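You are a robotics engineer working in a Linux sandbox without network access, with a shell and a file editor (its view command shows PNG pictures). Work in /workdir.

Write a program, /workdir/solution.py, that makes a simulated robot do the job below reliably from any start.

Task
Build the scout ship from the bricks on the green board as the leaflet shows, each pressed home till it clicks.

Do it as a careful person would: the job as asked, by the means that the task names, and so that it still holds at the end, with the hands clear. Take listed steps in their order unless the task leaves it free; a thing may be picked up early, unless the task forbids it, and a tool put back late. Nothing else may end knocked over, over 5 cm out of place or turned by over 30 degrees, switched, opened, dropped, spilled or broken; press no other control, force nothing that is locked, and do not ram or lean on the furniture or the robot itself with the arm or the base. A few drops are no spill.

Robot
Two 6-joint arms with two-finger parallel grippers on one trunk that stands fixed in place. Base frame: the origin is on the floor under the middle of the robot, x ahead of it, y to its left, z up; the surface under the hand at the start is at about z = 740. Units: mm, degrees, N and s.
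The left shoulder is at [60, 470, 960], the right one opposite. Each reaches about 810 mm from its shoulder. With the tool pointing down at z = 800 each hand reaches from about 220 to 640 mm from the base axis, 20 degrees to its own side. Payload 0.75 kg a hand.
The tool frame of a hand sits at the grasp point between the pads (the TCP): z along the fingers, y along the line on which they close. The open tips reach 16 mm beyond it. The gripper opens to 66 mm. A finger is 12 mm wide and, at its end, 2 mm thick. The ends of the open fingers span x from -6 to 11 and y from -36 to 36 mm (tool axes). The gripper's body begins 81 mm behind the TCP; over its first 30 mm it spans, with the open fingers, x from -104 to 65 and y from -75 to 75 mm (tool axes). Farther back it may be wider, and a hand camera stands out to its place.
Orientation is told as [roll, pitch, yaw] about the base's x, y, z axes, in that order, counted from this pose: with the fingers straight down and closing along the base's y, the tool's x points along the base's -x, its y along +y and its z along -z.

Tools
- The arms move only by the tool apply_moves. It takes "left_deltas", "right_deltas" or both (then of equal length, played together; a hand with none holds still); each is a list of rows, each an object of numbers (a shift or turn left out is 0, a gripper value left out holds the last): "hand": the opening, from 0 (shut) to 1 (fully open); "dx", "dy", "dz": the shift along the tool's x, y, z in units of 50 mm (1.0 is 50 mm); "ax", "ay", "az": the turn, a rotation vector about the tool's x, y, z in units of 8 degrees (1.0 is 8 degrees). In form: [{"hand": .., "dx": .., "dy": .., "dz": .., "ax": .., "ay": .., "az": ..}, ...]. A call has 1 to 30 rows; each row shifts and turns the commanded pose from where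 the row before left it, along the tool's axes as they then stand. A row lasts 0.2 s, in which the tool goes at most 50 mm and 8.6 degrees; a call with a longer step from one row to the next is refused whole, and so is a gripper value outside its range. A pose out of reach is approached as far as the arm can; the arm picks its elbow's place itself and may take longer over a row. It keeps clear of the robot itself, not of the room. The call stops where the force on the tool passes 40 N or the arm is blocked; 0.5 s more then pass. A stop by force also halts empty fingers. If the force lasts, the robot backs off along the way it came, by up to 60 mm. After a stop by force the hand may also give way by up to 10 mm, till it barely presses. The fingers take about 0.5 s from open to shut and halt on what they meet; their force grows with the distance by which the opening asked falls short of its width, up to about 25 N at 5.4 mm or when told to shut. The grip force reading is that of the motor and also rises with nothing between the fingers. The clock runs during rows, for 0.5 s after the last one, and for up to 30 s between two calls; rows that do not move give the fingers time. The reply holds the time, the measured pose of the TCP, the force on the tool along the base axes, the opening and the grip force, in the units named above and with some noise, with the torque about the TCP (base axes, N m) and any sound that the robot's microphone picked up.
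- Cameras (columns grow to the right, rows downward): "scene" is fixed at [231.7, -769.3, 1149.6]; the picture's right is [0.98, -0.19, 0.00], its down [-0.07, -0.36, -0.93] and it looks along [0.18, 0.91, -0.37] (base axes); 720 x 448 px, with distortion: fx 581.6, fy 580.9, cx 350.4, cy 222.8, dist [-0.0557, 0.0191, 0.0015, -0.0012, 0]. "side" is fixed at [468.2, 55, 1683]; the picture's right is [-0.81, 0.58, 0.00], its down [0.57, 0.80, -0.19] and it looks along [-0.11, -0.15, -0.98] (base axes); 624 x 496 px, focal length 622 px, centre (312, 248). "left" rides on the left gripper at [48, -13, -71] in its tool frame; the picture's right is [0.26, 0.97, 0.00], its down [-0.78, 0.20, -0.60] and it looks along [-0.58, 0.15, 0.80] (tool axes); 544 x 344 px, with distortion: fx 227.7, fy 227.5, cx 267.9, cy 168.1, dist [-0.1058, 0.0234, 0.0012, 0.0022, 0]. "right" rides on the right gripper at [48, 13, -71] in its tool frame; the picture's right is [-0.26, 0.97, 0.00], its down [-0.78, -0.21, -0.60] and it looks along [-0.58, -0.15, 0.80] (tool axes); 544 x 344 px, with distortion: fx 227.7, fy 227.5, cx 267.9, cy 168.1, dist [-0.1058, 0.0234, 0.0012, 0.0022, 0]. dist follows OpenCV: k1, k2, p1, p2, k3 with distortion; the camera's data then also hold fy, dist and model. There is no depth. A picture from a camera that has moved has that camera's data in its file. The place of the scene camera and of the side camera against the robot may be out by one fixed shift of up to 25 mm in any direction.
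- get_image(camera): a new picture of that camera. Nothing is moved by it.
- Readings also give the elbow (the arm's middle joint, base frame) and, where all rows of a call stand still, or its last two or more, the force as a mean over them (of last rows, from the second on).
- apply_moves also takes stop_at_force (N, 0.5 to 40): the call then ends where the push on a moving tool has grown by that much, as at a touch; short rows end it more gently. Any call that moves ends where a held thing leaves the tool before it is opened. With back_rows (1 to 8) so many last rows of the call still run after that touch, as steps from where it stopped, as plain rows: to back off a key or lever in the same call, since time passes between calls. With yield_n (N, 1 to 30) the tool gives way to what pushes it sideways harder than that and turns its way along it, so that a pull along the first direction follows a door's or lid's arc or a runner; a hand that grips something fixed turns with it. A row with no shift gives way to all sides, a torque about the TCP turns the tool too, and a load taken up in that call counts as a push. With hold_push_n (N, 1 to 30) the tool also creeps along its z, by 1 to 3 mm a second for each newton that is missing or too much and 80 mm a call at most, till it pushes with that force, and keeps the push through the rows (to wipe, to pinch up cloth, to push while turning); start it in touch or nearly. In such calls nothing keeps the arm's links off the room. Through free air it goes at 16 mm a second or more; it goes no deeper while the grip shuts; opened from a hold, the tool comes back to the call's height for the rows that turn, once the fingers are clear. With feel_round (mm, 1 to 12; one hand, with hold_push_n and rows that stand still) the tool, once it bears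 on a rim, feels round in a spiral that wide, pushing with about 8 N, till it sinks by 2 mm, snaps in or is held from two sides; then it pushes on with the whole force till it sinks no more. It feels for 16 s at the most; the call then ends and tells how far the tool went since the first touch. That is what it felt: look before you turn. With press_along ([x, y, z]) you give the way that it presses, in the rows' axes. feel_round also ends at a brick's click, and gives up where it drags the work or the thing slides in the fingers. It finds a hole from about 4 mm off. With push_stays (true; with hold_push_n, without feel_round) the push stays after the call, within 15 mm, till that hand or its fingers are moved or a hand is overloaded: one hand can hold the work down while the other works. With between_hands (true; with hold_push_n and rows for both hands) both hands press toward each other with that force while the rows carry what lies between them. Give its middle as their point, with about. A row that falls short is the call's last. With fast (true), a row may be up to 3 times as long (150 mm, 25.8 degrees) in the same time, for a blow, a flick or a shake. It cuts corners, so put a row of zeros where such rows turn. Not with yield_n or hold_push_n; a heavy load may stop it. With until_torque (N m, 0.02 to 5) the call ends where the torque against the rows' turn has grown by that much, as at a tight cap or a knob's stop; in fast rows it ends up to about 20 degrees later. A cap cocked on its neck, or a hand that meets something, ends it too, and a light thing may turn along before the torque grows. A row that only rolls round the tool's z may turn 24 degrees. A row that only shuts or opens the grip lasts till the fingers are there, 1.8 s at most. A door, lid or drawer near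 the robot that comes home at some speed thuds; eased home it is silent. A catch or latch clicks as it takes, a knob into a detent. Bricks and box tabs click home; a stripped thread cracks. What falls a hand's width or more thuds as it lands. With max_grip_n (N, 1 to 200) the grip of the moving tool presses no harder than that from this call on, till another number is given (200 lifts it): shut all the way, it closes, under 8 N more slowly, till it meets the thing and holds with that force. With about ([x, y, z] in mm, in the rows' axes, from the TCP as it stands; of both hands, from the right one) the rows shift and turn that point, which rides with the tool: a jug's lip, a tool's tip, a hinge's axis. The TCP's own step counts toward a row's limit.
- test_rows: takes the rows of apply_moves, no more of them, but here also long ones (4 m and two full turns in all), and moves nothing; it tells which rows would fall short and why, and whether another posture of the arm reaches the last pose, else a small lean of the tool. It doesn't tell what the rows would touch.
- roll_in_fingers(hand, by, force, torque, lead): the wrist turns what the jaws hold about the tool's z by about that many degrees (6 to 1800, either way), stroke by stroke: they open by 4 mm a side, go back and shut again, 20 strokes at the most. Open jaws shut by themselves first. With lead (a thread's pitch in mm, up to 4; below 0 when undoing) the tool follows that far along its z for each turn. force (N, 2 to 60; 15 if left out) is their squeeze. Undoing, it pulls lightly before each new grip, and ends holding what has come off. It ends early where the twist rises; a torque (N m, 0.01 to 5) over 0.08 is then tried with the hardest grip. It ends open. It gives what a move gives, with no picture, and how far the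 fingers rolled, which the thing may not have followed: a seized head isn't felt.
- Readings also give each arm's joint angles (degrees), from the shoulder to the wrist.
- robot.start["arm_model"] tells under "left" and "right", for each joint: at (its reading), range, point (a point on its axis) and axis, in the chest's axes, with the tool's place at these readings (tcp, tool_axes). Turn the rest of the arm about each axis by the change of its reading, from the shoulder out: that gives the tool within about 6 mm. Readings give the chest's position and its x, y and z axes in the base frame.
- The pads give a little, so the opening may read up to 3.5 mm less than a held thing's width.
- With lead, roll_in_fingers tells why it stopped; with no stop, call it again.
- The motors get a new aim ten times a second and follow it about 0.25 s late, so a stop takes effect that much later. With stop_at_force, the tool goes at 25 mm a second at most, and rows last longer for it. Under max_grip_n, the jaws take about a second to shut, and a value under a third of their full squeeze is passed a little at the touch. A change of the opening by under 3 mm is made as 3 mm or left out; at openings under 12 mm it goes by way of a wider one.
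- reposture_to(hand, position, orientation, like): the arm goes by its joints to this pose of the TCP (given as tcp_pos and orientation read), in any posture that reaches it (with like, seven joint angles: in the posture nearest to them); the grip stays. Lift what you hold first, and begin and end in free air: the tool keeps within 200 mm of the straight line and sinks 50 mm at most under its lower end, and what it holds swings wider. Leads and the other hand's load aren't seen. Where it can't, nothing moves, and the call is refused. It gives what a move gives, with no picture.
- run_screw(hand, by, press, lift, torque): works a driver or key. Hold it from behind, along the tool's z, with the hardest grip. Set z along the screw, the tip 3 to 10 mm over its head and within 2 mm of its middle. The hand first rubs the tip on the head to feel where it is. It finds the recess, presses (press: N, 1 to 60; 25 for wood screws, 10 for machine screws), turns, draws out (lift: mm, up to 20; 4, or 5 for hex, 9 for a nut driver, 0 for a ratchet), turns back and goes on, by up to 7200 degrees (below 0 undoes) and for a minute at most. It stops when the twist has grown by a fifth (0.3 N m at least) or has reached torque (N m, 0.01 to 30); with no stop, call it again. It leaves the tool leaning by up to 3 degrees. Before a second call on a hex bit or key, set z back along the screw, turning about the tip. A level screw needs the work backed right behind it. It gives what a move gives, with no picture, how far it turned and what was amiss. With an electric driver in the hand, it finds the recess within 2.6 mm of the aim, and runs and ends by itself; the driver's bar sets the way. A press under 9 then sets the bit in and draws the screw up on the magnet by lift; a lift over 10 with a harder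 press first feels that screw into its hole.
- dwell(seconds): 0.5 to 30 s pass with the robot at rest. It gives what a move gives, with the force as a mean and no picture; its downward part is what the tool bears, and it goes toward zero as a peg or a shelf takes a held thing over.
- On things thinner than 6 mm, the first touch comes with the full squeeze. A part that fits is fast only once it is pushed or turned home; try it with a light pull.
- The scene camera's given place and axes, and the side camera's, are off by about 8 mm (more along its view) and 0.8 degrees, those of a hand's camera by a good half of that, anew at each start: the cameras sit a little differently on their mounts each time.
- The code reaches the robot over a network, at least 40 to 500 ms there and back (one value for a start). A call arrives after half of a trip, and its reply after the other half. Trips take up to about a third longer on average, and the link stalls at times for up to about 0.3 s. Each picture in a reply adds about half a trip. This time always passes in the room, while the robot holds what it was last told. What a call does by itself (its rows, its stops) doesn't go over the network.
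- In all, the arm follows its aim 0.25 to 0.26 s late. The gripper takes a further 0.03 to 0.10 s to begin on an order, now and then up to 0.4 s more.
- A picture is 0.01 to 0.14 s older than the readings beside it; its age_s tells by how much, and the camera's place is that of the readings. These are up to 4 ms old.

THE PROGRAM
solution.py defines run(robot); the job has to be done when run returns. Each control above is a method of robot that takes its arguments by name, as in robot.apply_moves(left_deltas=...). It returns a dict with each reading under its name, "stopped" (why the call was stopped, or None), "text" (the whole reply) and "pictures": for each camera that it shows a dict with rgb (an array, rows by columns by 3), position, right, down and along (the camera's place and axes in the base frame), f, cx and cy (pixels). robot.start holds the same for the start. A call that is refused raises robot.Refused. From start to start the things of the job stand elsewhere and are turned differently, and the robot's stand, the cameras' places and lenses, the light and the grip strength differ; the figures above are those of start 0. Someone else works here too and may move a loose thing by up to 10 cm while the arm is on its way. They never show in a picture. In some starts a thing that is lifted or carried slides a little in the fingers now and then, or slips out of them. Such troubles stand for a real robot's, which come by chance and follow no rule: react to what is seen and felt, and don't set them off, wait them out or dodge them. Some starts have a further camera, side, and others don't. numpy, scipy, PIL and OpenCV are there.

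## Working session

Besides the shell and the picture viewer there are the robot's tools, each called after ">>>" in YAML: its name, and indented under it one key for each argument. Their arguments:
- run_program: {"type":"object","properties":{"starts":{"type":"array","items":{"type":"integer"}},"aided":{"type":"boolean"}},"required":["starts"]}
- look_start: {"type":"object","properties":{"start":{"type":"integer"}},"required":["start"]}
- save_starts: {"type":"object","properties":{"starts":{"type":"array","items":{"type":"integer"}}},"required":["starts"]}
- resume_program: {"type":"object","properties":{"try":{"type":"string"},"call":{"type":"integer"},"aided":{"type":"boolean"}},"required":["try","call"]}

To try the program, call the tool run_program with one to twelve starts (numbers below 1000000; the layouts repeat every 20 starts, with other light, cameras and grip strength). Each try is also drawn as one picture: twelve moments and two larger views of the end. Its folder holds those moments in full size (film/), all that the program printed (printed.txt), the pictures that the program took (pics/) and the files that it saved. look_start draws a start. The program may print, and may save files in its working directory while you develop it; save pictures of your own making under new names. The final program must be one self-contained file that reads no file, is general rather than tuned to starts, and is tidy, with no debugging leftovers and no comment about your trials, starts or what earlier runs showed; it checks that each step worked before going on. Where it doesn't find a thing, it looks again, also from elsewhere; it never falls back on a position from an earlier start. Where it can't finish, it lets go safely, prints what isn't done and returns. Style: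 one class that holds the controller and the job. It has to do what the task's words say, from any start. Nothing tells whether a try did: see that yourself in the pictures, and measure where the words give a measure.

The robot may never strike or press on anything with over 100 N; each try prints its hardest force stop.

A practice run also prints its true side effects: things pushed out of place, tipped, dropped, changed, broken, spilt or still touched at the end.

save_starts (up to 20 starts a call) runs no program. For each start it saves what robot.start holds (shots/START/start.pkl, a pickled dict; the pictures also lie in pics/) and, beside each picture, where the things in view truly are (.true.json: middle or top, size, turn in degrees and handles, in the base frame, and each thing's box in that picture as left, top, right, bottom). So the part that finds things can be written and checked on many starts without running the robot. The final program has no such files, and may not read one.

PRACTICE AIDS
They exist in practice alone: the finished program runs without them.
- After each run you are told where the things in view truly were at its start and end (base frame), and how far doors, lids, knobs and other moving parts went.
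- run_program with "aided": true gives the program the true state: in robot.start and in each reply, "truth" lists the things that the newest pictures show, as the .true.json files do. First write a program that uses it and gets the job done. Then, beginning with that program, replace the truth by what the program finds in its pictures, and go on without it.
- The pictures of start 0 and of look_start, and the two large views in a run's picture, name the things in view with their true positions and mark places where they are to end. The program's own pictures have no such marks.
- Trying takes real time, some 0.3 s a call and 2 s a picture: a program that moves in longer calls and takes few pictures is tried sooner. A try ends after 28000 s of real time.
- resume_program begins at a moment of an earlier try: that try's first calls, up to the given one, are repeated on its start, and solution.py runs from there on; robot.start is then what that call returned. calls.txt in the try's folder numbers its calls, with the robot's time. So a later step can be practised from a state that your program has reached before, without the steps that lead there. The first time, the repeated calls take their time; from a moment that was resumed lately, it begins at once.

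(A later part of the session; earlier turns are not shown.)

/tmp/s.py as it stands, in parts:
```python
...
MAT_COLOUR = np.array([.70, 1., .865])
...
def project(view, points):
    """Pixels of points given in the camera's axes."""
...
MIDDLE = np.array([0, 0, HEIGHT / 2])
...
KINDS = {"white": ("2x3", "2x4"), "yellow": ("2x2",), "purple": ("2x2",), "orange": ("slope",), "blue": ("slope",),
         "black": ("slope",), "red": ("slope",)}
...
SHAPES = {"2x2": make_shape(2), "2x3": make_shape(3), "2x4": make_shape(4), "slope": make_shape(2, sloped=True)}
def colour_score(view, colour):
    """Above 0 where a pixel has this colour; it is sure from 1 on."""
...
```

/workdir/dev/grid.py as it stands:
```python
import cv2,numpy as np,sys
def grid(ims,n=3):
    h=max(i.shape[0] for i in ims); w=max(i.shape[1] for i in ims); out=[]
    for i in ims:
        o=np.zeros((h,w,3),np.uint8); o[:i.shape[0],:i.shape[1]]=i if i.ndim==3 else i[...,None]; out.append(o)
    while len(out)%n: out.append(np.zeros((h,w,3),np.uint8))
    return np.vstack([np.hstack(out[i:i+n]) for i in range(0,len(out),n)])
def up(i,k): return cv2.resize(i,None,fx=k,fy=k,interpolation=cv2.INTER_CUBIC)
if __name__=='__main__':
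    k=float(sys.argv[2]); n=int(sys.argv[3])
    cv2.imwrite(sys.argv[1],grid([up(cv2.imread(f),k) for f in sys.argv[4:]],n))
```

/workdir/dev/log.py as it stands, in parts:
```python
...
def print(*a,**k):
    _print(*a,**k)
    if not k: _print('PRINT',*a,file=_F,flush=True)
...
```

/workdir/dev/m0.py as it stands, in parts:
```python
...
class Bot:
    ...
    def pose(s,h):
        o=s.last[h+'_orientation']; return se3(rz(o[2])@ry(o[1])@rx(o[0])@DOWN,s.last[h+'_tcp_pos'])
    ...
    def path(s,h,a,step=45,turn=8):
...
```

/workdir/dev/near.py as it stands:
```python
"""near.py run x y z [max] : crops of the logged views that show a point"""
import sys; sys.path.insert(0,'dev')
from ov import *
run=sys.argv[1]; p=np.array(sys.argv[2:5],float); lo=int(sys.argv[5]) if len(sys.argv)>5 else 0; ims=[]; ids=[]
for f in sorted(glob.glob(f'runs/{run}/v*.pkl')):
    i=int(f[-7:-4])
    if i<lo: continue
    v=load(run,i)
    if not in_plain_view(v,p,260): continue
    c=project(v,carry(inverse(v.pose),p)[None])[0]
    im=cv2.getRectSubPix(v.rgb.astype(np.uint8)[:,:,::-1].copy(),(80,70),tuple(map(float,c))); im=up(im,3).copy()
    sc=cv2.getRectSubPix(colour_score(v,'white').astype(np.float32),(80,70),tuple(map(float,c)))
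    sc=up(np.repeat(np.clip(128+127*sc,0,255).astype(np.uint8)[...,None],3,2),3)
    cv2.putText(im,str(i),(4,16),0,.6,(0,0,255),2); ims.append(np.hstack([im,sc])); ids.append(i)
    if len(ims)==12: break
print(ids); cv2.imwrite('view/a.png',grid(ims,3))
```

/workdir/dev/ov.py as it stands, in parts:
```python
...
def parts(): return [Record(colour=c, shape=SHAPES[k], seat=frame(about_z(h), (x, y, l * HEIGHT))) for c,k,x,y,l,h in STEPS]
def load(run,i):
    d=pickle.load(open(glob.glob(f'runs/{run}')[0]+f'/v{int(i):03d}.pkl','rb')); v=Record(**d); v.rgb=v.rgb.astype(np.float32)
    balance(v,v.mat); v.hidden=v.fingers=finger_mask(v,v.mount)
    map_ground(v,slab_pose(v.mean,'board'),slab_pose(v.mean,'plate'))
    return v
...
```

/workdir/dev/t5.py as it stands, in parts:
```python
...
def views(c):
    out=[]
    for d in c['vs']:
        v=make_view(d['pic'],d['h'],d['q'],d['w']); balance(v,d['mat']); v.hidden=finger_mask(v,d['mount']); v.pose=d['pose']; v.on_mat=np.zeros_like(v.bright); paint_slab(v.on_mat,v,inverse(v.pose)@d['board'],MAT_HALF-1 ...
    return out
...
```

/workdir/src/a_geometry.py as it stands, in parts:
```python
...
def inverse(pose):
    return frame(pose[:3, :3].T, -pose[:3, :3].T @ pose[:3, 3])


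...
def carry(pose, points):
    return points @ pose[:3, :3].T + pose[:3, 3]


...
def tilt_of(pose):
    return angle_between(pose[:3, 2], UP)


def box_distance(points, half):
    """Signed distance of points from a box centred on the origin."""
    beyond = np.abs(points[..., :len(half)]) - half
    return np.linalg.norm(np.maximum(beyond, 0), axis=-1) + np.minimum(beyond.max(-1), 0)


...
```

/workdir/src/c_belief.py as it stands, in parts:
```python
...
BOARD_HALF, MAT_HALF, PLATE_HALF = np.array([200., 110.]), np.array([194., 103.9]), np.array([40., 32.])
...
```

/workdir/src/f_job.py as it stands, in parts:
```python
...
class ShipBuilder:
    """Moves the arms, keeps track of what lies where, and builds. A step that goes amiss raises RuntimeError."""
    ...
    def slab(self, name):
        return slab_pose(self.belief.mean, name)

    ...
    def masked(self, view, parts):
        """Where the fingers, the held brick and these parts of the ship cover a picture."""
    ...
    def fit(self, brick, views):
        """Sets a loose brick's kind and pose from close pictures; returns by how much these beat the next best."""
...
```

```bash
cd /workdir && grep -n "fit \|=====\|TAKE\|PRINT\|SET_DOWN\|lifted" runs/047_start82/o.txt | sed -n '/-20\./,$p' | head -50 | cut -c1-110; sed -n 1,308p src/d_bricks.py
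```

```text
51:TAKE t=148 white left cost 2 open 30 tooltilt 0 q [-60.  38.  94.   4.  48.  22.] want [ -3.75   0.   -20.6
58:  lifted True
119:===== yellow [8. 0. 0.] t=218
126:  fit yellow [350.99 171.2  746.64] (71, True, 180, 103)
127:TAKE t=237 yellow left cost 184 open 30 tooltilt 32 q [-35.  47.  83. -20.  74. -34.] want [ -7.09   0.   
134:  lifted True
137:SET_DOWN t=254
144:  fit yellow [331.66 122.94 747.87] (39, True, 90, 130)
145:TAKE t=274 yellow left cost 34 open 30 tooltilt 38 q [ -70.   45.   90.   43.   66. -131.] want [ -0.77   
152:  lifted True
155:SET_DOWN t=293
162:  fit yellow [486.68 157.83 752.98] (93, True, 0, -79)
163:TAKE t=314 yellow left cost 11 open 30 tooltilt 8 q [-36.  46.  76.  -4.  53.  51.] want [ -6.07   0.   -2
170:  lifted True
207:===== orange [24.  0.  0.] t=358
210:  fit orange [421.51 -50.8  752.97] (104, True, 0, 127)
211:TAKE t=370 orange right cost 20 open 30 tooltilt 0 q [ 49.  54.  59.  -1.  68. 104.] want [ -6.05   0.   -
218:  lifted True
221:SET_DOWN t=390
228:  fit orange [316.87  -0.07 745.01] (51, True, 0, -179)
229:TAKE t=412 orange left cost 17 open 30 tooltilt 8 q [-60.  55.  60.  -4.  70. -55.] want [  -3.03    0.   
238:  lifted True
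271:===== blue [-16.  16.   0.] t=463
274:  fit blue [534.52  56.26 752.99] (82, True, 0, 64)
277:  fit blue [534.32  56.41 753.04] (76, True, 0, 64)
278:TAKE t=484 blue right cost 72 open 30 tooltilt 38 q [ 44.  66.  45.  21.  37. 148.] want [  -3.15    0.   
287:  lifted True
290:SET_DOWN t=515
297:  fit blue [315.43  -1.6  744.84] (86, True, 0, 101)
298:TAKE t=537 blue left cost 4 open 30 tooltilt 0 q [-63.  52.  65.   3.  63.  19.] want [ -3.75   0.   -20.6
305:  lifted True
337:===== blue [-16. -16.   0.] t=573
340:  fit blue [442.01 262.14 744.93] (91, True, 0, -81)
341:TAKE t=580 blue left cost 7 open 30 tooltilt 0 q [-31.  36.  99.   3.  46.  53.] want [ -5.35   0.   -20.6
348:  lifted True
383:===== white [-20.    0.    9.6] t=621
384:TAKE t=621 white right cost 18 open 30 tooltilt 0 q [ 46.  45.  78.  -1.  59. -43.] want [ -4.55   0.   -1
391:  lifted True
394:SET_DOWN t=644
401:  fit white [326.77  -4.7  760.22] (8, False, 50, -126)
403:  fit white [328.66  -8.22 757.02] (1, False, 37, -101)
405:  fit white [332.58  -6.3  744.96] (1, True, 0, 111)
427:  fit white [406.84  16.59 767.3 ] None
430:  fit white [417.45  46.36 767.3 ] None
433:  fit white [449.69  17.83 767.3 ] None
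436:  fit white [434.68  23.33 767.3 ] None
439:  fit white [409.47  31.71 763.45] (49, False, 10, -21)
440:TAKE t=817 white left cost 22 open 38 tooltilt 3 q [ -53.   52.   60.    5.   66. -120.] want [ -3.7    0.
454:PRINT white brick: the fingers didn't close squarely on the white brick
465:  fit white [407.77  34.39 767.32] (31, True, 0, -20)
# ---------------------------------------------------------------- bricks

HEIGHT, LIP, WALL, STUD_RADIUS, STUD_HEIGHT = 9.6, 1.7, 1.4, 2.4, 1.7
MIDDLE = np.array([0, 0, HEIGHT / 2])
HOLLOW, STUD_TOP, STUD_SIDE = 8, 9, 10
KINDS = {"white": ("2x3", "2x4"), "yellow": ("2x2",), "purple": ("2x2",), "orange": ("slope",), "blue": ("slope",),
         "black": ("slope",), "red": ("slope",)}
COLOURLESS = ("white", "black")
IN_GLARE = {"red": "reddish", "orange": "reddish", "yellow": "yellowish", "blue": "bluish", "black": "sheen"}


def make_shape(length, sloped=False):
    """A brick two studs wide: its faces, samples on its edges, its studs and the turns that leave it alike."""
    half = np.array([4 * length - .1, 7.9])
    front = [(half[0], LIP), (0, HEIGHT)] if sloped else [(half[0], HEIGHT)]
    profile = np.array([(-half[0], 0), (half[0], 0), *front, (-half[0], HEIGHT)])
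    count = len(profile)
    rings = [np.insert(profile, 1, side * half[1], axis=1) for side in (-1, 1)]
    sides = np.roll(rings[0], -1, 0) - rings[0]
    normals = np.vstack([unit(np.cross([0, 1, 0], sides)), [[0, -1, 0], [0, 1, 0]]])
    lines = [(rings[0][i], rings[1][i], (i - 1) % count, i) for i in range(count)]
    lines += [(rings[k][i], rings[k][(i + 1) % count], i, count + k) for k in (0, 1) for i in range(count)]
    samples = []
    for first, last, *faces in lines:
        pieces = int(np.ceil(np.linalg.norm(last - first) / 2))
        samples += [(first + (last - first) * (i + .5) / pieces, (last - first) / pieces, faces) for i in range(pieces)]
    points, spans, faces = map(np.array, zip(*samples))
    studs = np.array([(x, y) for x in np.arange(4 - 4 * length, 0 if sloped else 4 * length, 8.) for y in (-4, 4)])
    spokes = np.array([about_z(angle)[:, 0] for angle in range(0, 360, 45)] * len(studs))
    rims = np.repeat(np.c_[studs, np.full(len(studs), HEIGHT + STUD_HEIGHT)], 8, 0) + STUD_RADIUS * spokes
    corners = np.vstack(rings)
    skin = np.array([(x, y, np.interp(x, *profile[:1:-1].T)) for x in np.arange(2 - 4 * length, 4 * length, 2)
                     for y in range(-6, 7, 2)])
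    rests = [UP, np.array([0., 1., 0.]), np.array([1., 0., 0.])]
    rests += [np.array([0., -1., 0.]), about_y(-140)[:, 2], -UP] if sloped else [-UP]
    return Record(half=half, sloped=sloped, normals=normals, offsets=(corners @ normals.T).max(0), corners=corners,
                  points=points, spans=spans, faces=faces, studs=studs, rims=rims, spokes=spokes,
                  hull=np.vstack([corners, rims]), skin=skin, radius=np.hypot(*half), rests=rests,
                  tubes=np.array([(x, 0) for x in np.arange(8 - 4 * length, 4 * length, 8.)]),
                  alike=[0] if sloped else [0, 90, 180, 270] if length == 2 else [0, 180])


SHAPES = {"2x2": make_shape(2), "2x3": make_shape(3), "2x4": make_shape(4), "slope": make_shape(2, sloped=True)}


def colour_score(view, colour):
    """Above 0 where a pixel has this colour; it is sure from 1 on."""
    red, blue, bright = view.red, view.blue, view.bright
    margins = {
        "red": lambda: [(red - .45) / .1, (.25 - blue) / .1, (blue + .1 + .22 * red) / .07],
        "orange": lambda: [(red - .32 + .12 * blue) / .05, (-blue - .1 - .25 * red) / .07],
        "yellow": lambda: [(-blue - .6) / .1, (.32 - .12 * blue - red) / .05],
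        "blue": lambda: [(blue - .15) / .1, (blue - red - .4) / .1, (-.03 - red) / .1],
        "purple": lambda: [(blue - .2) / .1, (red + .01) / .07],
        "white": lambda: [(view.table_warmth - .12 + .1 * view.on_mat - red + blue) / .06, (.15 - blue) / .05,
                          (.14 - view.green) / .05, (.2 - red) / .05, np.where(view.glaring, (blue + .1) / .05, 1),
                          (bright - np.where(view.on_plate, view.plate_bright, -.7)) / .15],
        "black": lambda: [(-.7 - bright) / .25, (.35 - np.abs(blue)) / .1, (.35 - red) / .1,
                          np.maximum((.2 - view.green) / .07, (-.95 - bright) / .2)],
        "reddish": lambda: [np.maximum(red - .36, red + blue - .06) / .06, (red - .12) / .05, (.2 - blue) / .1],
        "yellowish": lambda: [(-blue - np.where(view.on_mat, .3, .53)) / .07, (.6 - red) / .1],
        "bluish": lambda: [(blue - .08 - .12 * view.on_plate) / .07, (.1 - red) / .1],
        "sheen": lambda: [view.on_mat * 2 - 1, (.13 - view.green) / .05, (.35 - np.abs(blue)) / .1, (.4 - red) / .1,
                          (.15 - bright) / .1],
        "ground": lambda: [np.maximum(np.minimum((view.green - .17) / .05, (.02 - blue) / .07),
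                                      np.min([(-blue - .14) / .05, (blue + .62) / .1, (.44 - red) / .07], 0))],
    }
    return np.clip(np.min(margins[colour](), 0), -1, 1)


def evidence(view, colour, hidden):
    """+1 where the picture shows this colour, -1 where it shows the ground, 0 where it can't tell."""
    own = np.maximum(colour_score(view, colour), colour_score(view, IN_GLARE.get(colour, colour)))
    against = np.maximum(colour_score(view, "ground") * (.45 + .55 * view.on_mat if colour == "white" else 1), .15)
    return (np.where(own > -1, np.maximum(own, 0) + np.minimum(own, 0) * against, -against)
            * (1 - hidden)).astype(np.float32)


def cast(shape, eye, lines):
    """For sight lines from `eye` (brick frame): the face that each meets (-1: none) and where."""
    closing = lines @ shape.normals.T
    closing[np.abs(closing) < 1e-9] = 1e-9
    reach = (shape.offsets - shape.normals @ eye) / closing
    entering = np.where(closing < 0, reach, -np.inf)
    hit = entering.max(1) < np.where(closing > 0, reach, np.inf).min(1)
    return np.where(hit, entering.argmax(1), -1), eye + lines * np.maximum(entering.max(1), 0)[:, None]


def through_studs(shape, eye, lines, radius=STUD_RADIUS):
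    """For sight lines: whether each passes through a stud, and whether it enters by the stud's top."""
    rise = np.where(np.abs(lines[:, 2:]) < 1e-6, 1e-6, lines[:, 2:])
    top, foot = ((eye + lines * (level - eye[2]) / rise)[:, None, :2] - shape.studs
                 for level in (HEIGHT + STUD_HEIGHT, HEIGHT))
    span = foot - top
    share = np.clip(-(top * span).sum(-1) / np.maximum((span * span).sum(-1), 1e-9), 0, 1)
    return ((np.linalg.norm(top + share[..., None] * span, axis=-1) < radius).any(1),
            (np.linalg.norm(top, axis=-1) < radius).any(1) & (eye[2] > HEIGHT))


def brick_edges(shape, eye, creases):
    """Samples on a brick's outline as seen from `eye`, with or without the creases inside it."""
    facing = (shape.normals @ eye > shape.offsets)[shape.faces]
    outline = facing[:, 0] != facing[:, 1]
    keep = (facing.any(1) if creases else outline) & ~through_studs(shape, eye, unit(shape.points - eye))[0]
    lines = unit(shape.rims - eye)
    proud = (cast(shape, eye, lines)[0] < 0) & ~through_studs(shape, eye, lines, STUD_RADIUS - .1)[0] | \
        (cast(shape, eye, lines)[0] < 0) & (shape.spokes @ (MIDDLE - eye) * (eye[2] - HEIGHT) > 0)
    return Record(points=np.vstack([shape.points[keep], shape.rims[proud]]),
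                  along=np.vstack([unit(shape.spans[keep]), np.cross(UP, shape.spokes[proud])]),
                  outward=np.vstack([shape.normals[shape.faces[keep]].sum(1), shape.spokes[proud] + UP]),
                  weight=np.r_[np.where(outline[keep], 1., .3), np.full(proud.sum(), .3)])


def patches(shape, eye, lines):
    """For sight lines: a number for each evenly lit part of the brick that they meet, -1 where they miss it."""
    face, points = cast(shape, eye, lines)
    part = face.copy()
    hollow = (face == 0) & (box_distance(points, shape.half - WALL) < 0)
    tube = np.linalg.norm(points[:, None, :2] - shape.tubes, axis=-1).min(1)
    part[hollow & (np.abs(tube - 2.83) > .45)] = HOLLOW
    studded, on_top = through_studs(shape, eye, lines)
    studded &= (face < 0) | (eye[2] > HEIGHT)
    part[studded] = np.where(on_top[studded], STUD_TOP, STUD_SIDE)
    return part


def make_sighting(view, colour, centre, radius):
    """The part of a picture round a point of the table, made ready for fitting a brick of this colour."""
    point = carry(inverse(view.pose), centre)
    pixel, size = project(view, point), view.focal[0] * radius / max(point[2], 40)
    low = np.clip(pixel - size, 0, view.rgb.shape[1::-1]).astype(int)
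    high = np.clip(pixel + size + 1, 0, view.rgb.shape[1::-1]).astype(int)
    pixels = np.stack(np.meshgrid(*map(np.arange, low, high)), -1).reshape(-1, 2)
    proof = evidence(view, colour, view.hidden)
    smooth = cv2.GaussianBlur(view.rgb, (0, 0), .5)
    at = pixels[:, 1], pixels[:, 0]
    return Record(view=view, camera=view.pose, evidence=proof, smooth=smooth, pixels=pixels, votes=proof[at],
                  lines=sight_lines(view, pixels.astype(float)) if len(pixels) else np.zeros((0, 3)),
                  tones=np.log(smooth[at] + 25), free=view.hidden[at] < .5, middle=pixel,
                  scale=view.focal[0] / max(point[2], 40))


def blob_pixel(sighting):
    """The middle of the largest and most central patch of the wanted colour, or None."""
    mask = np.zeros(sighting.evidence.shape, np.uint8)
    mask[sighting.pixels[:, 1], sighting.pixels[:, 0]] = sighting.votes > .3
    _, _, stats, middles = cv2.connectedComponentsWithStats(cv2.morphologyEx(mask, cv2.MORPH_OPEN, np.ones((3, 3))))
    areas = stats[1:, cv2.CC_STAT_AREA] / sighting.scale ** 2
    if not (areas > 40).any():
        return None
    away = np.linalg.norm(middles[1:] - sighting.middle, axis=1) / sighting.scale
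    return middles[1 + np.argmax(areas * (areas > 40) / (100 + away ** 2))]


def attitudes(shape, flat):
    """Rotations that cover the ways a brick can rest on level ground, or else all the ways it can lean."""
    if flat:
        ups = shape.rests
    else:
        rings = ((18, 8), (36, 12), (54, 16), (72, 16), (108, 16), (126, 16), (144, 12), (162, 8))
        ups = [about_z(360 * i / count) @ about_y(tilt)[:, 2] for tilt, count in rings
               for i in range(count // len(shape.alike))]
    leans = [Rotation.align_vectors(UP, up)[0].as_matrix() for up in ups]
    return np.array([about_z(heading) @ lean for lean in leans for heading in range(0, 360, 10 if flat else 15)])


def rough_poses(shape, sightings, centre, turns, count):
    """The likeliest unlike poses, out of these rotations, of a brick whose middle lies near `centre`."""
    score, pad = np.zeros(len(turns)), 110
    for sighting in sightings:
        view, to_camera = sighting.view, inverse(sighting.camera)
        middle = carry(to_camera, centre)
        flatten = (project(view, middle + to_camera[:3, :3].T) - project(view, middle)).T @ turns
        pixels, steps = (np.einsum("hij,kj->hki", flatten, v) for v in (shape.points - MIDDLE, shape.spans))
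        facing = ((sighting.camera[:3, 3] - centre) @ turns @ shape.normals.T > shape.offsets - shape.normals @ MIDDLE)
        facing = facing[:, shape.faces]
        outline = facing[..., 0] != facing[..., 1]
        normals = steps[..., ::-1] * [1, -1]
        normals *= np.sign((normals * pixels).sum(-1, keepdims=True))
        area = normals[..., 0] * outline
        swept = (normals * pixels).sum(-1, keepdims=True) * outline[..., None]
        pixels = pixels - (pixels * swept).sum(1, keepdims=True) / swept.sum(1, keepdims=True) / 1.5
        blob = blob_pixel(sighting)
        origin, size = tuple(map(float, project(view, middle) if blob is None else blob)), (2 * pad + 1,) * 2
        summed = cv2.getRectSubPix(sighting.evidence, size, origin).cumsum(1)
        summed -= summed[:, [pad]]
        ridges, slot = ridge_maps(cv2.getRectSubPix(sighting.smooth, size, origin), 6), ridge_slots(normals)
        length = np.linalg.norm(steps, axis=-1) * np.where(outline, 1, .5) * facing.any(-1)
        x, y = np.moveaxis(np.clip(np.round(pixels).astype(int), 12 - pad, pad - 12) + pad, -1, 0)
        slides = np.round(np.array([-1.6, -.8, 0, .8, 1.6]) * sighting.scale).astype(int)
        score += np.max([(summed[y + j, x + i] * area + 3 * (ridges[slot, y + j, x + i] - .3) * length).sum(1)
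                         for i, j in product(slides, slides)], 0) / sighting.scale ** 2
    poses = []
    for best in np.argsort(-score):
        pose = frame(turns[best], centre - turns[best] @ MIDDLE)
        if all(turn_between(shape, pose, other) > 28 for other in poses):
            poses.append(pose)
        if len(poses) == count:
            break
    return poses


def turn_between(shape, first, second):
    traces = [np.trace((first[:3, :3] @ about_z(angle)).T @ second[:3, :3]) for angle in shape.alike]
    return np.degrees(np.arccos(np.clip((max(traces) - 1) / 2, -1, 1)))


def brick_terms(shape, sighting, seen, reach):
    """Edge terms of a brick: from afar by its colour's outline, from near by all its edges."""
    close = reach <= 2
    edges = brick_edges(shape, inverse(seen)[:3, 3], close)
    image, least = (sighting.smooth, 9) if close else (sighting.evidence, .3)
    return edge_terms(sighting.view, image, seen, edges, reach, least, sighting.view.hidden)


def refine(shape, sightings, pose, prior=None, reaches=(7, 5, 4, 3, 2, 2, 1.5)):
    """The brick's pose that best fits the pictures, each trusted to a fraction of a mm and the last most.

    A prior is a pose and a matrix that weighs the step to it.
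    """
    for reach in reaches:
        matrix, vector = np.diag(np.repeat([3., 12.], 3) ** -2.), np.zeros(6)
        for sighting in sightings:
            terms = brick_terms(shape, sighting, inverse(sighting.camera) @ pose, reach)
            doubt = np.diag(np.repeat([.05 if sighting is sightings[-1] else .3, .2], 3) ** 2)
            soften = np.linalg.inv(np.eye(6) + terms.matrix @ doubt)
            matrix, vector = matrix + soften @ terms.matrix, vector + soften @ terms.vector
        if prior is not None:
            matrix, vector = matrix + prior[1], vector + prior[1] @ step_between(pose, prior[0])
        pose = pose @ moved(np.linalg.solve(matrix, vector))
    return pose


def likeness(shape, sighting, seen):
    """How well a brick at this pose explains a picture, in square mm of its outline."""
    eye = inverse(seen)[:3, 3]
    part = patches(shape, eye, sighting.lines @ seen[:3, :3])
    score, typical = np.where(part == HOLLOW, np.maximum(sighting.votes, .5), sighting.votes)[part >= 0].sum(), {}
    for number in np.unique(part[(part >= 0) & sighting.free]):
        tones = sighting.tones[(part == number) & sighting.free]
        typical[number] = np.median(tones, 0)
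        uneven = np.square(tones - typical[number]).mean(1)
        score -= .7 * (uneven / (uneven + (.25 if number in (HOLLOW, STUD_SIDE) else .1) ** 2)).sum()
        score -= .15 * len(tones) * (number in (HOLLOW, STUD_SIDE))
    if HOLLOW in typical and 0 in typical:
        score += (part == HOLLOW).sum() * np.clip((typical[0].max() - typical[HOLLOW].max() - .25) / .3, -.8, .2)
    edges = brick_edges(shape, eye, True)
    pixels, normals = edge_pixels(sighting.view, seen, edges)
    offsets, strength = strongest_step(sighting.smooth, pixels, normals, 1.5)
    support = strength / (strength + 12) * np.exp(-offsets ** 2) - .3
    support *= edges.weight * (sample(sighting.view.hidden, pixels[None], 1)[0] < .5)
    return score / sighting.scale ** 2 + 3 * support.sum()


def colour_areas(fit, sightings):
    """How much of each colour the pictures show within a fitted brick's outline."""
    areas = dict.fromkeys(KINDS, 0)
    for sighting in sightings:
        seen = inverse(sighting.camera) @ fit.pose
        face = cast(fit.shape, inverse(seen)[:3, 3], sighting.lines @ seen[:3, :3])[0]
        columns, rows = sighting.pixels[(face >= 0) & sighting.free].T
        for colour in KINDS:
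            areas[colour] += (colour_score(sighting.view, colour)[rows, columns] > .3).sum()
    return areas


def resting(shape, pose, level):
    """The pose lowered onto level ground, with a weight that leaves it free only to slide and turn there."""
    pose = shifted(z=level - carry(pose, shape.hull)[:, 2].min()) @ pose
    up = np.outer(pose[2, :3], pose[2, :3])
    weight = np.zeros((6, 6))
    weight[:3, :3], weight[3:, 3:] = up / .4 ** 2, (np.eye(3) - up) / .3 ** 2
    return pose, weight


def fit_brick(shape, sightings, centre, levels, may_lean):
    """Poses that a brick near `centre` may have, flat on one of the levels or leaning, with their scores."""
    def starts(flat, count):
        poses = rough_poses(shape, sightings, centre, attitudes(shape, flat), count)
        return poses if shape.sloped else poses + [pose @ frame(about_x(180), 2 * MIDDLE) for pose in poses]

    def rated(pose, cost, flat):
        score = np.mean([likeness(shape, sighting, inverse(sighting.camera) @ pose) for sighting in sightings])
        return Record(shape=shape, pose=pose, score=score - cost, flat=flat)

    fits = []
    for pose, level in product(starts(True, 8), levels):
        prior = resting(shape, pose, level)
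        fits.append(rated(refine(shape, sightings, prior[0], prior), 0, True))
    for pose in starts(False, 8 if may_lean else 3):
        pose = refine(shape, sightings, pose)
        sunk = max(min(levels) - 1.5 - carry(pose, shape.hull)[:, 2].min(), 0)
        if min(angle_between(pose[2, :3], about_z(angle) @ up) for up in shape.rests for angle in shape.alike) > 6:
            fits.append(rated(pose, (8 if may_lean else 30) + 6 * sunk, False))
    return fits


def crossing(sightings, level):
    """The point that the colour blobs of the pictures show, near this height; None if there is no blob."""
    matrix, vector, count = np.diag([1e-6, 1e-6, .02]), np.array([0, 0, .02 * level]), 0
    for sighting in sightings:
        pixel = blob_pixel(sighting)
        if pixel is not None:
            line = sighting.camera[:3, :3] @ sight_lines(sighting.view, pixel)
            across = np.eye(3) - np.outer(line, line)
            matrix, vector, count = matrix + across, vector + across @ sighting.camera[:3, 3], count + 1
    return np.linalg.solve(matrix, vector) if count else None
```

```bash
cd /workdir && sed -n '394,440p' runs/047_start82/o.txt | grep -v "^      " | cut -c1-110 | head -24; n=$(sed -n '394,401p' runs/047_start82/o.txt | grep view | head -1 | awk '{print $2}'); python3 dev/near.py 047_start82 330 -2 745 $n
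```

```text
SET_DOWN t=644
  view 91 t=646 r {'b': (19, 28), 'p': (124, 125)} [484.18  -8.97 -89.82 427.08  25.3  -20.15] 10
  grip 91 16 [-0.09 -0.54  0.28] 14.9
LET_GO t=651
    fingers 25 25.0 z 743.12
  view 92 t=662 l {'b': (118, 119), 'p': (60, 62)} [484.08  -9.05 -89.81 427.21  25.54 -20.3 ] 10
  view 93 t=666 l {'b': (120, 121), 'p': (95, 98)} [484.04  -9.23 -89.8  427.41  25.57 -20.25] 8
  fit white [326.77  -4.7  760.22] (8, False, 50, -126)
  view 94 t=675 l {'b': (41, 42), 'p': (55, 57)} [484.13  -9.25 -89.79 427.22  25.67 -20.24] 7
  fit white [328.66  -8.22 757.02] (1, False, 37, -101)
  view 95 t=682 l {'b': (18, 20), 'p': (78, 79)} [484.18  -9.36 -89.79 427.15  25.49 -20.27] 6
  fit white [332.58  -6.3  744.96] (1, True, 0, 111)
  view 96 t=697 r {'b': (94, 94), 'p': (0, 0)} [484.08  -9.27 -89.82 427.07  25.51 -20.29] 5
  view 97 t=706 l {'b': (0, 0), 'p': (0, 0)} [484.08  -9.27 -89.82 427.07  25.51 -20.29] 4
  view 98 t=715 r {'b': (151, 151), 'p': (27, 31)} [484.02  -9.19 -89.84 427.28  25.51 -20.37] 5
  view 99 t=720 r {'b': (44, 45), 'p': (59, 61)} [483.97  -9.2  -89.83 427.25  25.37 -20.14] 4
  view 100 t=722 r {'b': (41, 41), 'p': (0, 0)} [483.98  -9.19 -89.83 427.25  25.36 -20.14] 4
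  view 101 t=725 r {'b': (122, 122), 'p': (57, 59)} [483.94  -9.22 -89.83 427.4   25.34 -20.23] 4
  view 102 t=728 r {'b': (1, 3), 'p': (0, 0)} [483.95  -9.21 -89.83 427.4   25.34 -20.23] 4
  view 103 t=735 l {'b': (139, 140), 'p': (102, 104)} [483.91  -9.15 -89.81 427.41  25.76 -20.33] 4
  view 104 t=742 r {'b': (124, 124), 'p': (0, 0)} [483.93  -9.08 -89.81 427.42  25.79 -20.33] 4
  view 105 t=744 r {'b': (128, 129), 'p': (103, 105)} [484.03  -9.06 -89.82 427.28  25.81 -20.22] 4
  view 106 t=748 r {'b': (27, 27), 'p': (0, 0)} [484.05  -9.06 -89.82 427.29  25.79 -20.22] 4
  view 107 t=754 l {'b': (130, 130), 'p': (42, 42)} [484.19  -9.1  -89.85 427.41  25.75 -20.27] 4
[92, 93, 94, 95, 98, 99, 101, 104, 107, 115, 116, 117]
```

View /workdir/view/a.png

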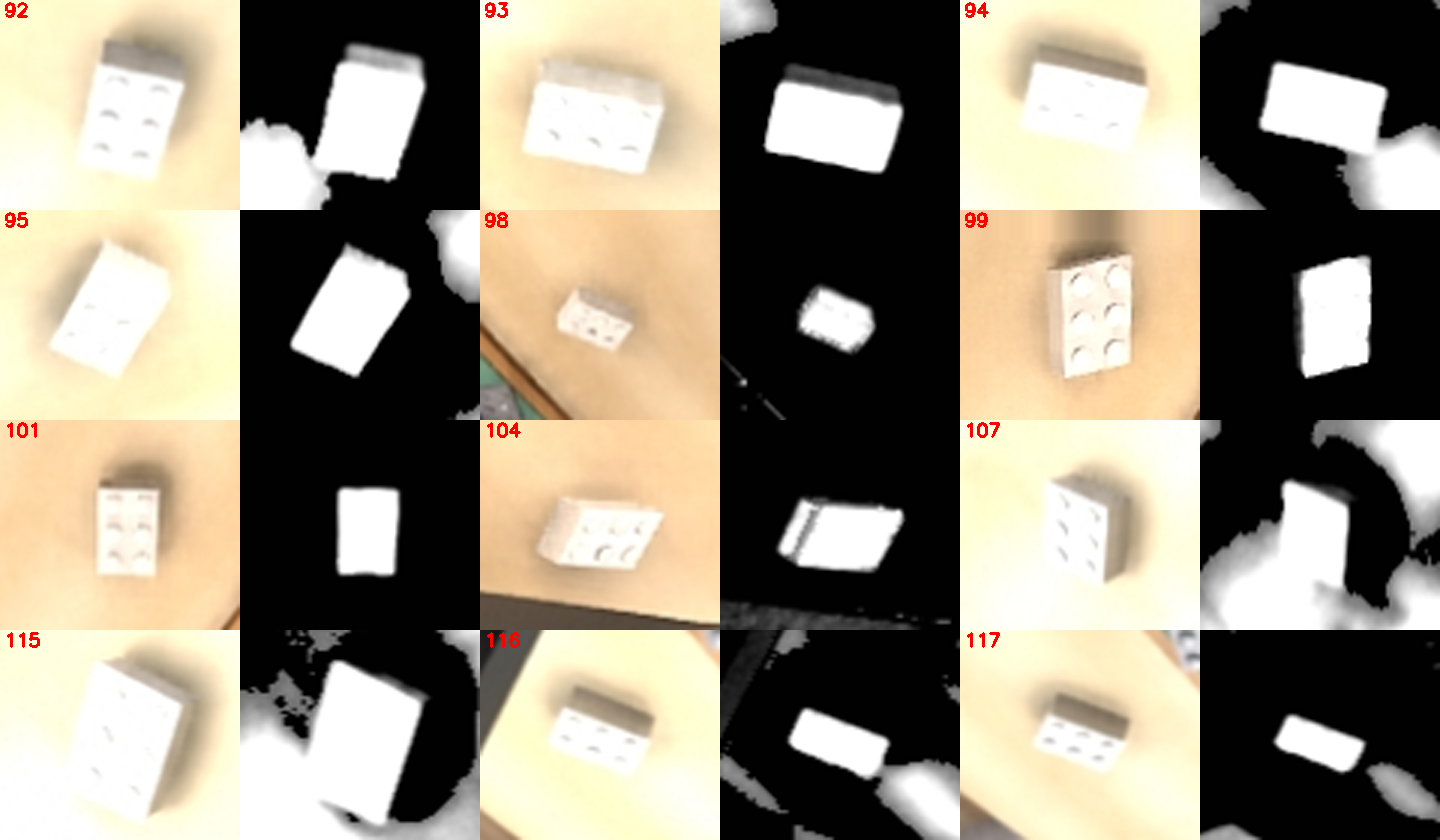

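```bash
cd /workdir && cat > dev/wk.py <<'E'
"""wk.py pattern: refits every logged white inspection with both kinds"""
import sys,re,json; sys.path.insert(0,'dev')
from ov import *
from multiprocessing import Pool
def truth(layout):
    out={}
    for f in glob.glob(f'shots/{layout}/pics/*.true.json'):
        d=json.load(open(f)); d=d if isinstance(d,list) else d.get('things',d)
        for t in d:
            if t['name'].startswith('white'): out['2x4' if 'four' in t['name'] else '2x3']=np.array(t['centre'])
    return out
def cases(run):
    out=[];views=[];k=-1;group=None;last=None
    for l in open(f'runs/{run}/o.txt'):
        if l.startswith('====='): k+=1
        if l.startswith('  view'): views.append(int(l.split()[1]))
        if l.startswith('  fit white') and 'None' not in l:
            c=np.array(re.findall(r'\[([^\]]*)\]',l)[0].split(),float)
            if out and np.linalg.norm((out[-1][2]-c)[:2])<12 and views[-1]==out[-1][1][-1]+1 and len(out[-1][1])<4: out.append((run,out[-1][1]+[views[-1]],c,k))
            else: out.append((run,views[-2:],c,k))
    return out
def rebuild(run,ids):
    vs=[load(run,i) for i in ids]; s=ShipBuilder.__new__(ShipBuilder); s.belief=Record(mean=vs[-1].mean,known={'board','plate'}); s.built=parts()[:vs[-1].built]; s.loose=[]
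    for v in vs: v.handful=v.fingers; v.hidden=s.masked(v,s.built)
    return s,vs
def one(case):
    run,ids,c,k=case; s,vs=rebuild(run,ids); T=truth(int(run.split('start')[1])%20)
    kind=min(T,key=lambda n:np.linalg.norm((T[n]-c)[:2])); d=np.linalg.norm((T[kind]-c)[:2])
    if k>0: kind='2x3'
    elif d>14: kind='?'
    r={}
    for n in('2x3','2x4'):
        KINDS['white']=(n,); b=Record(colour='white',centre=c,pose=None,shape=None,shapes=[SHAPES[n]]); keep=[]
        fb=globals()['fit_brick']
        def spy(*a): f=fb(*a); keep.extend(f); return f
        globals()['fit_brick']=spy; s.fit(b,vs); globals()['fit_brick']=fb
        r[n]=max(keep,key=lambda f:f.score) if keep else None
    if r['2x3'] is None: return f'{run} {ids} none'
    rim=box_distance(carry(inverse(s.slab('board')),c),BOARD_HALF)
    f=r['2x3' if kind!='2x4' else '2x4']
    return f"{run} {ids[0]}+{len(ids)} {kind} {'mat' if rim<-8 else 'TAB'} margin4 {r['2x4'].score-r['2x3'].score:5.0f} own {f.score:4.0f} {'flat' if f.flat else 'lean'} {tilt_of(f.pose):.0f} {carry(f.pose,MIDDLE).round()}"
if __name__=='__main__':
    cs=sum((cases(r.split('/')[1]) for p in sys.argv[1:] for r in sorted(glob.glob(f'runs/{p}'))),[])
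    with Pool(2) as p: print('\n'.join(p.map(one,cs)))
E
OMP_NUM_THREADS=1 timeout 570 python3 dev/wk.py '034_*' '046_*' '047_*' > /tmp/wk.txt; wc -l /tmp/wk.txt; python3 - <<'E'
import collections
d=collections.defaultdict(list)
for l in open('/tmp/wk.txt'):
    w=l.split()
    if 'none' in l: continue
    d[w[2],w[3]].append(int(w[5]))
for k in sorted(d): print(k,sorted(d[k]))
E
grep "start8[12] " /tmp/wk.txt
```

```text
132 /tmp/wk.txt
047_start81 [14, 15] none
047_start81 [14, 15, 16] none
047_start81 [18, 19] none
047_start81 [26, 27] none
047_start82 [14, 15] none
047_start82 [16, 17] none
047_start82 [27, 28] none
047_start82 [92, 93] none
047_start82 [92, 93, 94] none
047_start82 [92, 93, 94, 95] none
047_start82 [123, 124] none
047_start82 [129, 130] none
047_start82 [135, 136] none
047_start82 [164, 165] none
047_start82 [195, 196] none
047_start82 [201, 202] none
047_start82 [230, 231] none
047_start82 [236, 237] none
047_start82 [266, 267] none
```

```bash
cd /workdir && sed -i "s/fb=globals()\['fit_brick'\]/import ov; fb=ov.fit_brick/; s/globals()\['fit_brick'\]=spy; s.fit(b,vs); globals()\['fit_brick'\]=fb/ov.fit_brick=spy; s.fit(b,vs); ov.fit_brick=fb/" dev/wk.py && cat > dev/wks.py <<'E'
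import collections
d=collections.defaultdict(list)
for l in open('/tmp/wk.txt'):
    w=l.split()
    if 'none' in l: continue
    d[w[2],w[3]].append(int(w[5]))
for k in sorted(d): print(k,sorted(d[k]))
E
OMP_NUM_THREADS=1 timeout 570 python3 dev/wk.py '034_*' '046_*' '047_*' > /tmp/wk.txt; python3 dev/wks.py; grep "start8[12] " /tmp/wk.txt
```

```text
('2x3', 'TAB') [-207, -198, -197, -197, -181, -180, -180, -178, -177, -176, -176, -175, -175, -175, -170, -169, -165, -163, -158, -157, -156, -141, -138, -105, -101, 31, 35]
('2x3', 'mat') [-283, -280, -279, -275, -271, -271, -270, -266, -263, -261, -260, -259, -257, -257, -252, -252, -249, -248, -247, -247, -246, -246, -246, -245, -245, -244, -243, -241, -241, -239, -238, -236, -236, -232, -228, -226, -221, -201, -197, -197, -122, -118, -92, -62, -52, -40]
('2x4', 'TAB') [-70, -28, -14, -5, 19, 48, 90, 93, 115, 132, 140, 144, 157]
('2x4', 'mat') [48, 96, 105, 105, 107, 122, 123, 125, 125, 128, 131, 131, 132, 135, 135, 137, 138, 139, 140, 141, 143, 145, 148, 151, 152, 153, 155, 157]
('?', 'TAB') [58, 68, 86, 86, 87, 105, 109, 134]
('?', 'mat') [110, 126, 128, 134, 145, 157, 174]
047_start81 14+2 2x4 TAB margin4    -5 own  234 flat 90 [260. -67. 748.]
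047_start81 14+3 2x4 TAB margin4   -14 own  193 flat 90 [260. -67. 748.]
047_start81 18+2 2x3 mat margin4  -246 own  379 flat 0 [364.  -8. 753.]
047_start81 26+2 2x4 TAB margin4   -28 own  208 flat 90 [258. -66. 748.]
047_start82 14+2 2x3 mat margin4  -271 own  409 flat 0 [ 412. -116.  753.]
047_start82 16+2 2x4 mat margin4   139 own  554 flat 0 [ 516. -129.  753.]
047_start82 27+2 ? TAB margin4   134 own  360 flat 0 [299.  88. 745.]
047_start82 92+2 2x3 TAB margin4    31 own  197 lean 45 [324.  -9. 765.]
047_start82 92+3 2x3 TAB margin4    35 own  142 flat 90 [331.  -8. 748.]
047_start82 92+4 2x3 TAB margin4  -105 own  324 flat 0 [332.  -1. 745.]
047_start82 123+2 2x3 mat margin4   -62 own   65 lean 12 [409.  32. 764.]
047_start82 129+2 2x3 mat margin4   -92 own   32 flat 0 [407.  35. 767.]
047_start82 [135, 136] none
047_start82 164+2 2x3 mat margin4   -52 own   11 lean 15 [408.  32. 765.]
047_start82 195+2 2x3 mat margin4  -122 own   62 lean 13 [409.  33. 764.]
047_start82 [201, 202] none
047_start82 230+2 2x3 mat margin4  -118 own   37 lean 10 [408.  33. 765.]
047_start82 [236, 237] none
047_start82 266+2 2x3 mat margin4   -40 own   26 flat 0 [407.  33. 767.]
```

```bash
cd /workdir && awk '!/none/ {print $8, $1, $2, $3, $4}' /tmp/wk.txt | sort -n | head -16 | tr '\n' ';'; echo; cat > /tmp/px.py <<'E'
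import sys; sys.path.insert(0,'dev')
from ov import *
p=np.array([331.,-1,750])
for i in (92,94,95,107,115,116,99,101):
    v=load('047_start82',i); c=project(v,carry(inverse(v.pose),p)[None])[0].astype(int)
    sc=colour_score(v,'white'); yy,xx=np.mgrid[:344,:544]; r=np.hypot(xx-c[0],yy-c[1]); k=v.focal[0]/np.linalg.norm(v.pose[:3,3]-p)
    top=r<5*k; gl=(r>17*k)&(r<40*k)&(sc>.3)
    print(i,v.hand,'cast',(v.mat/MAT_COLOUR/v.mat[1]).round(2),'warmth',round(float(np.median(v.table_warmth)),2),'top',np.median(v.rgb[top],0),np.percentile(v.rgb[top][:,2],10),'glare',gl.sum(),np.percentile(v.rgb[gl],[10,50,90],axis=0).ravel() if gl.sum() else '')
E
python3 /tmp/px.py; grep -n "def map_ground" -A24 src/*.py | cut -d- -f3- | cut -c1-130
```

```text
11 047_start82 164+2 2x3 mat;26 047_start82 266+2 2x3 mat;29 047_start84 14+2 2x4 TAB;32 047_start82 129+2 2x3 mat;37 047_start82 230+2 2x3 mat;62 047_start82 195+2 2x3 mat;65 047_start82 123+2 2x3 mat;142 047_start82 92+3 2x3 TAB;193 047_start81 14+3 2x4 TAB;197 047_start82 92+2 2x3 TAB;208 047_start81 26+2 2x4 TAB;225 046_start76 64+2 2x3 TAB;234 047_start81 14+2 2x4 TAB;262 047_start89 19+2 ? TAB;267 046_start73 14+2 2x3 TAB;282 047_start84 16+2 2x4 TAB;
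92 left cast [1.04 1.   1.03] warmth 0.26 top [255. 255. 255.] 253.0 glare 1946 [254. 254. 227. 255. 255. 238. 255. 255. 252.]
94 left cast [1.04 1.   1.03] warmth 0.22 top [255. 255. 255.] 254.0 glare 2847 [254. 254. 233. 255. 255. 241. 255. 255. 251.]
95 left cast [1.04 1.   1.03] warmth 0.22 top [255. 255. 255.] 254.0 glare 1146 [254. 254. 233. 255. 255. 238. 255. 255. 250.]
107 left cast [1.04 1.   1.03] warmth 0.22 top [255. 255. 255.] 241.8 glare 1174 [254. 254. 233. 255. 255. 242. 255. 255. 251.]
115 left cast [1.04 1.   1.03] warmth 0.22 top [255. 255. 255.] 254.0 glare 4920 [254. 254. 234. 255. 255. 247. 255. 255. 255.]
116 left cast [1.04 1.   1.03] warmth 0.22 top [255. 255. 255.] 238.0 glare 366 [254. 254. 233. 255. 255. 240. 255. 255. 246.]
99 right cast [1.1  1.   0.98] warmth 0.22 top [255. 247. 231.] 217.0 glare 25 [236.4 217.6 199.  255.  254.  229.  255.  255.  244.6]
101 right cast [1.1  1.   0.98] warmth 0.22 top [255. 249. 235.] 214.6 glare 0 
src/c_belief.py:116:def map_ground(view, board, plate):
    """Adds where a picture shows the mat and the plate, how bright the plate is and how warm the table's colour."""
    view.on_mat, view.on_plate, on_table = np.zeros((3, *view.bright.shape), np.float32)
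    paint_slab(view.on_plate, view, inverse(view.pose) @ plate, PLATE_HALF + 3)
    paint_slab(view.on_mat, view, inverse(view.pose) @ board, MAT_HALF - 1)
    paint_slab(on_table, view, inverse(view.pose) @ board @ shifted(y=-40), BOARD_HALF + [100, 40])
    paint_slab(on_table, view, inverse(view.pose) @ board, BOARD_HALF + 8, 0)
    view.on_mat *= 1 - view.on_plate
    bare = view.bright[(view.on_plate > view.hidden) & (view.green < .15)]
    view.plate_bright = np.median(bare) + .25 if len(bare) else 0
    warmth = (view.red - view.blue)[(on_table > view.hidden) & ~view.glaring]
    view.table_warmth = np.clip(np.median(warmth), .22, .38) if len(warmth) > 500 else .3


def ground_grid(centre, half, cell, level):
    xs, ys = (np.arange(-h, h + .1, cell) + c for c, h in zip(centre, half))
    return np.stack(np.broadcast_arrays(xs[None, :], ys[:, None], level), -1)


def on_ground(belief, view, image, grid):
    """A picture's map laid out on points of the table, and where the picture shows these."""
    points = carry(inverse(camera_pose(belief, view)), grid)
    pixels = project(view, points)
    shown = (sample(view.hidden, pixels, 1) < .1) & (points[..., 2] > .55 * np.linalg.norm(points, axis=-1))
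    return sample(image, pixels) * shown, shown
```

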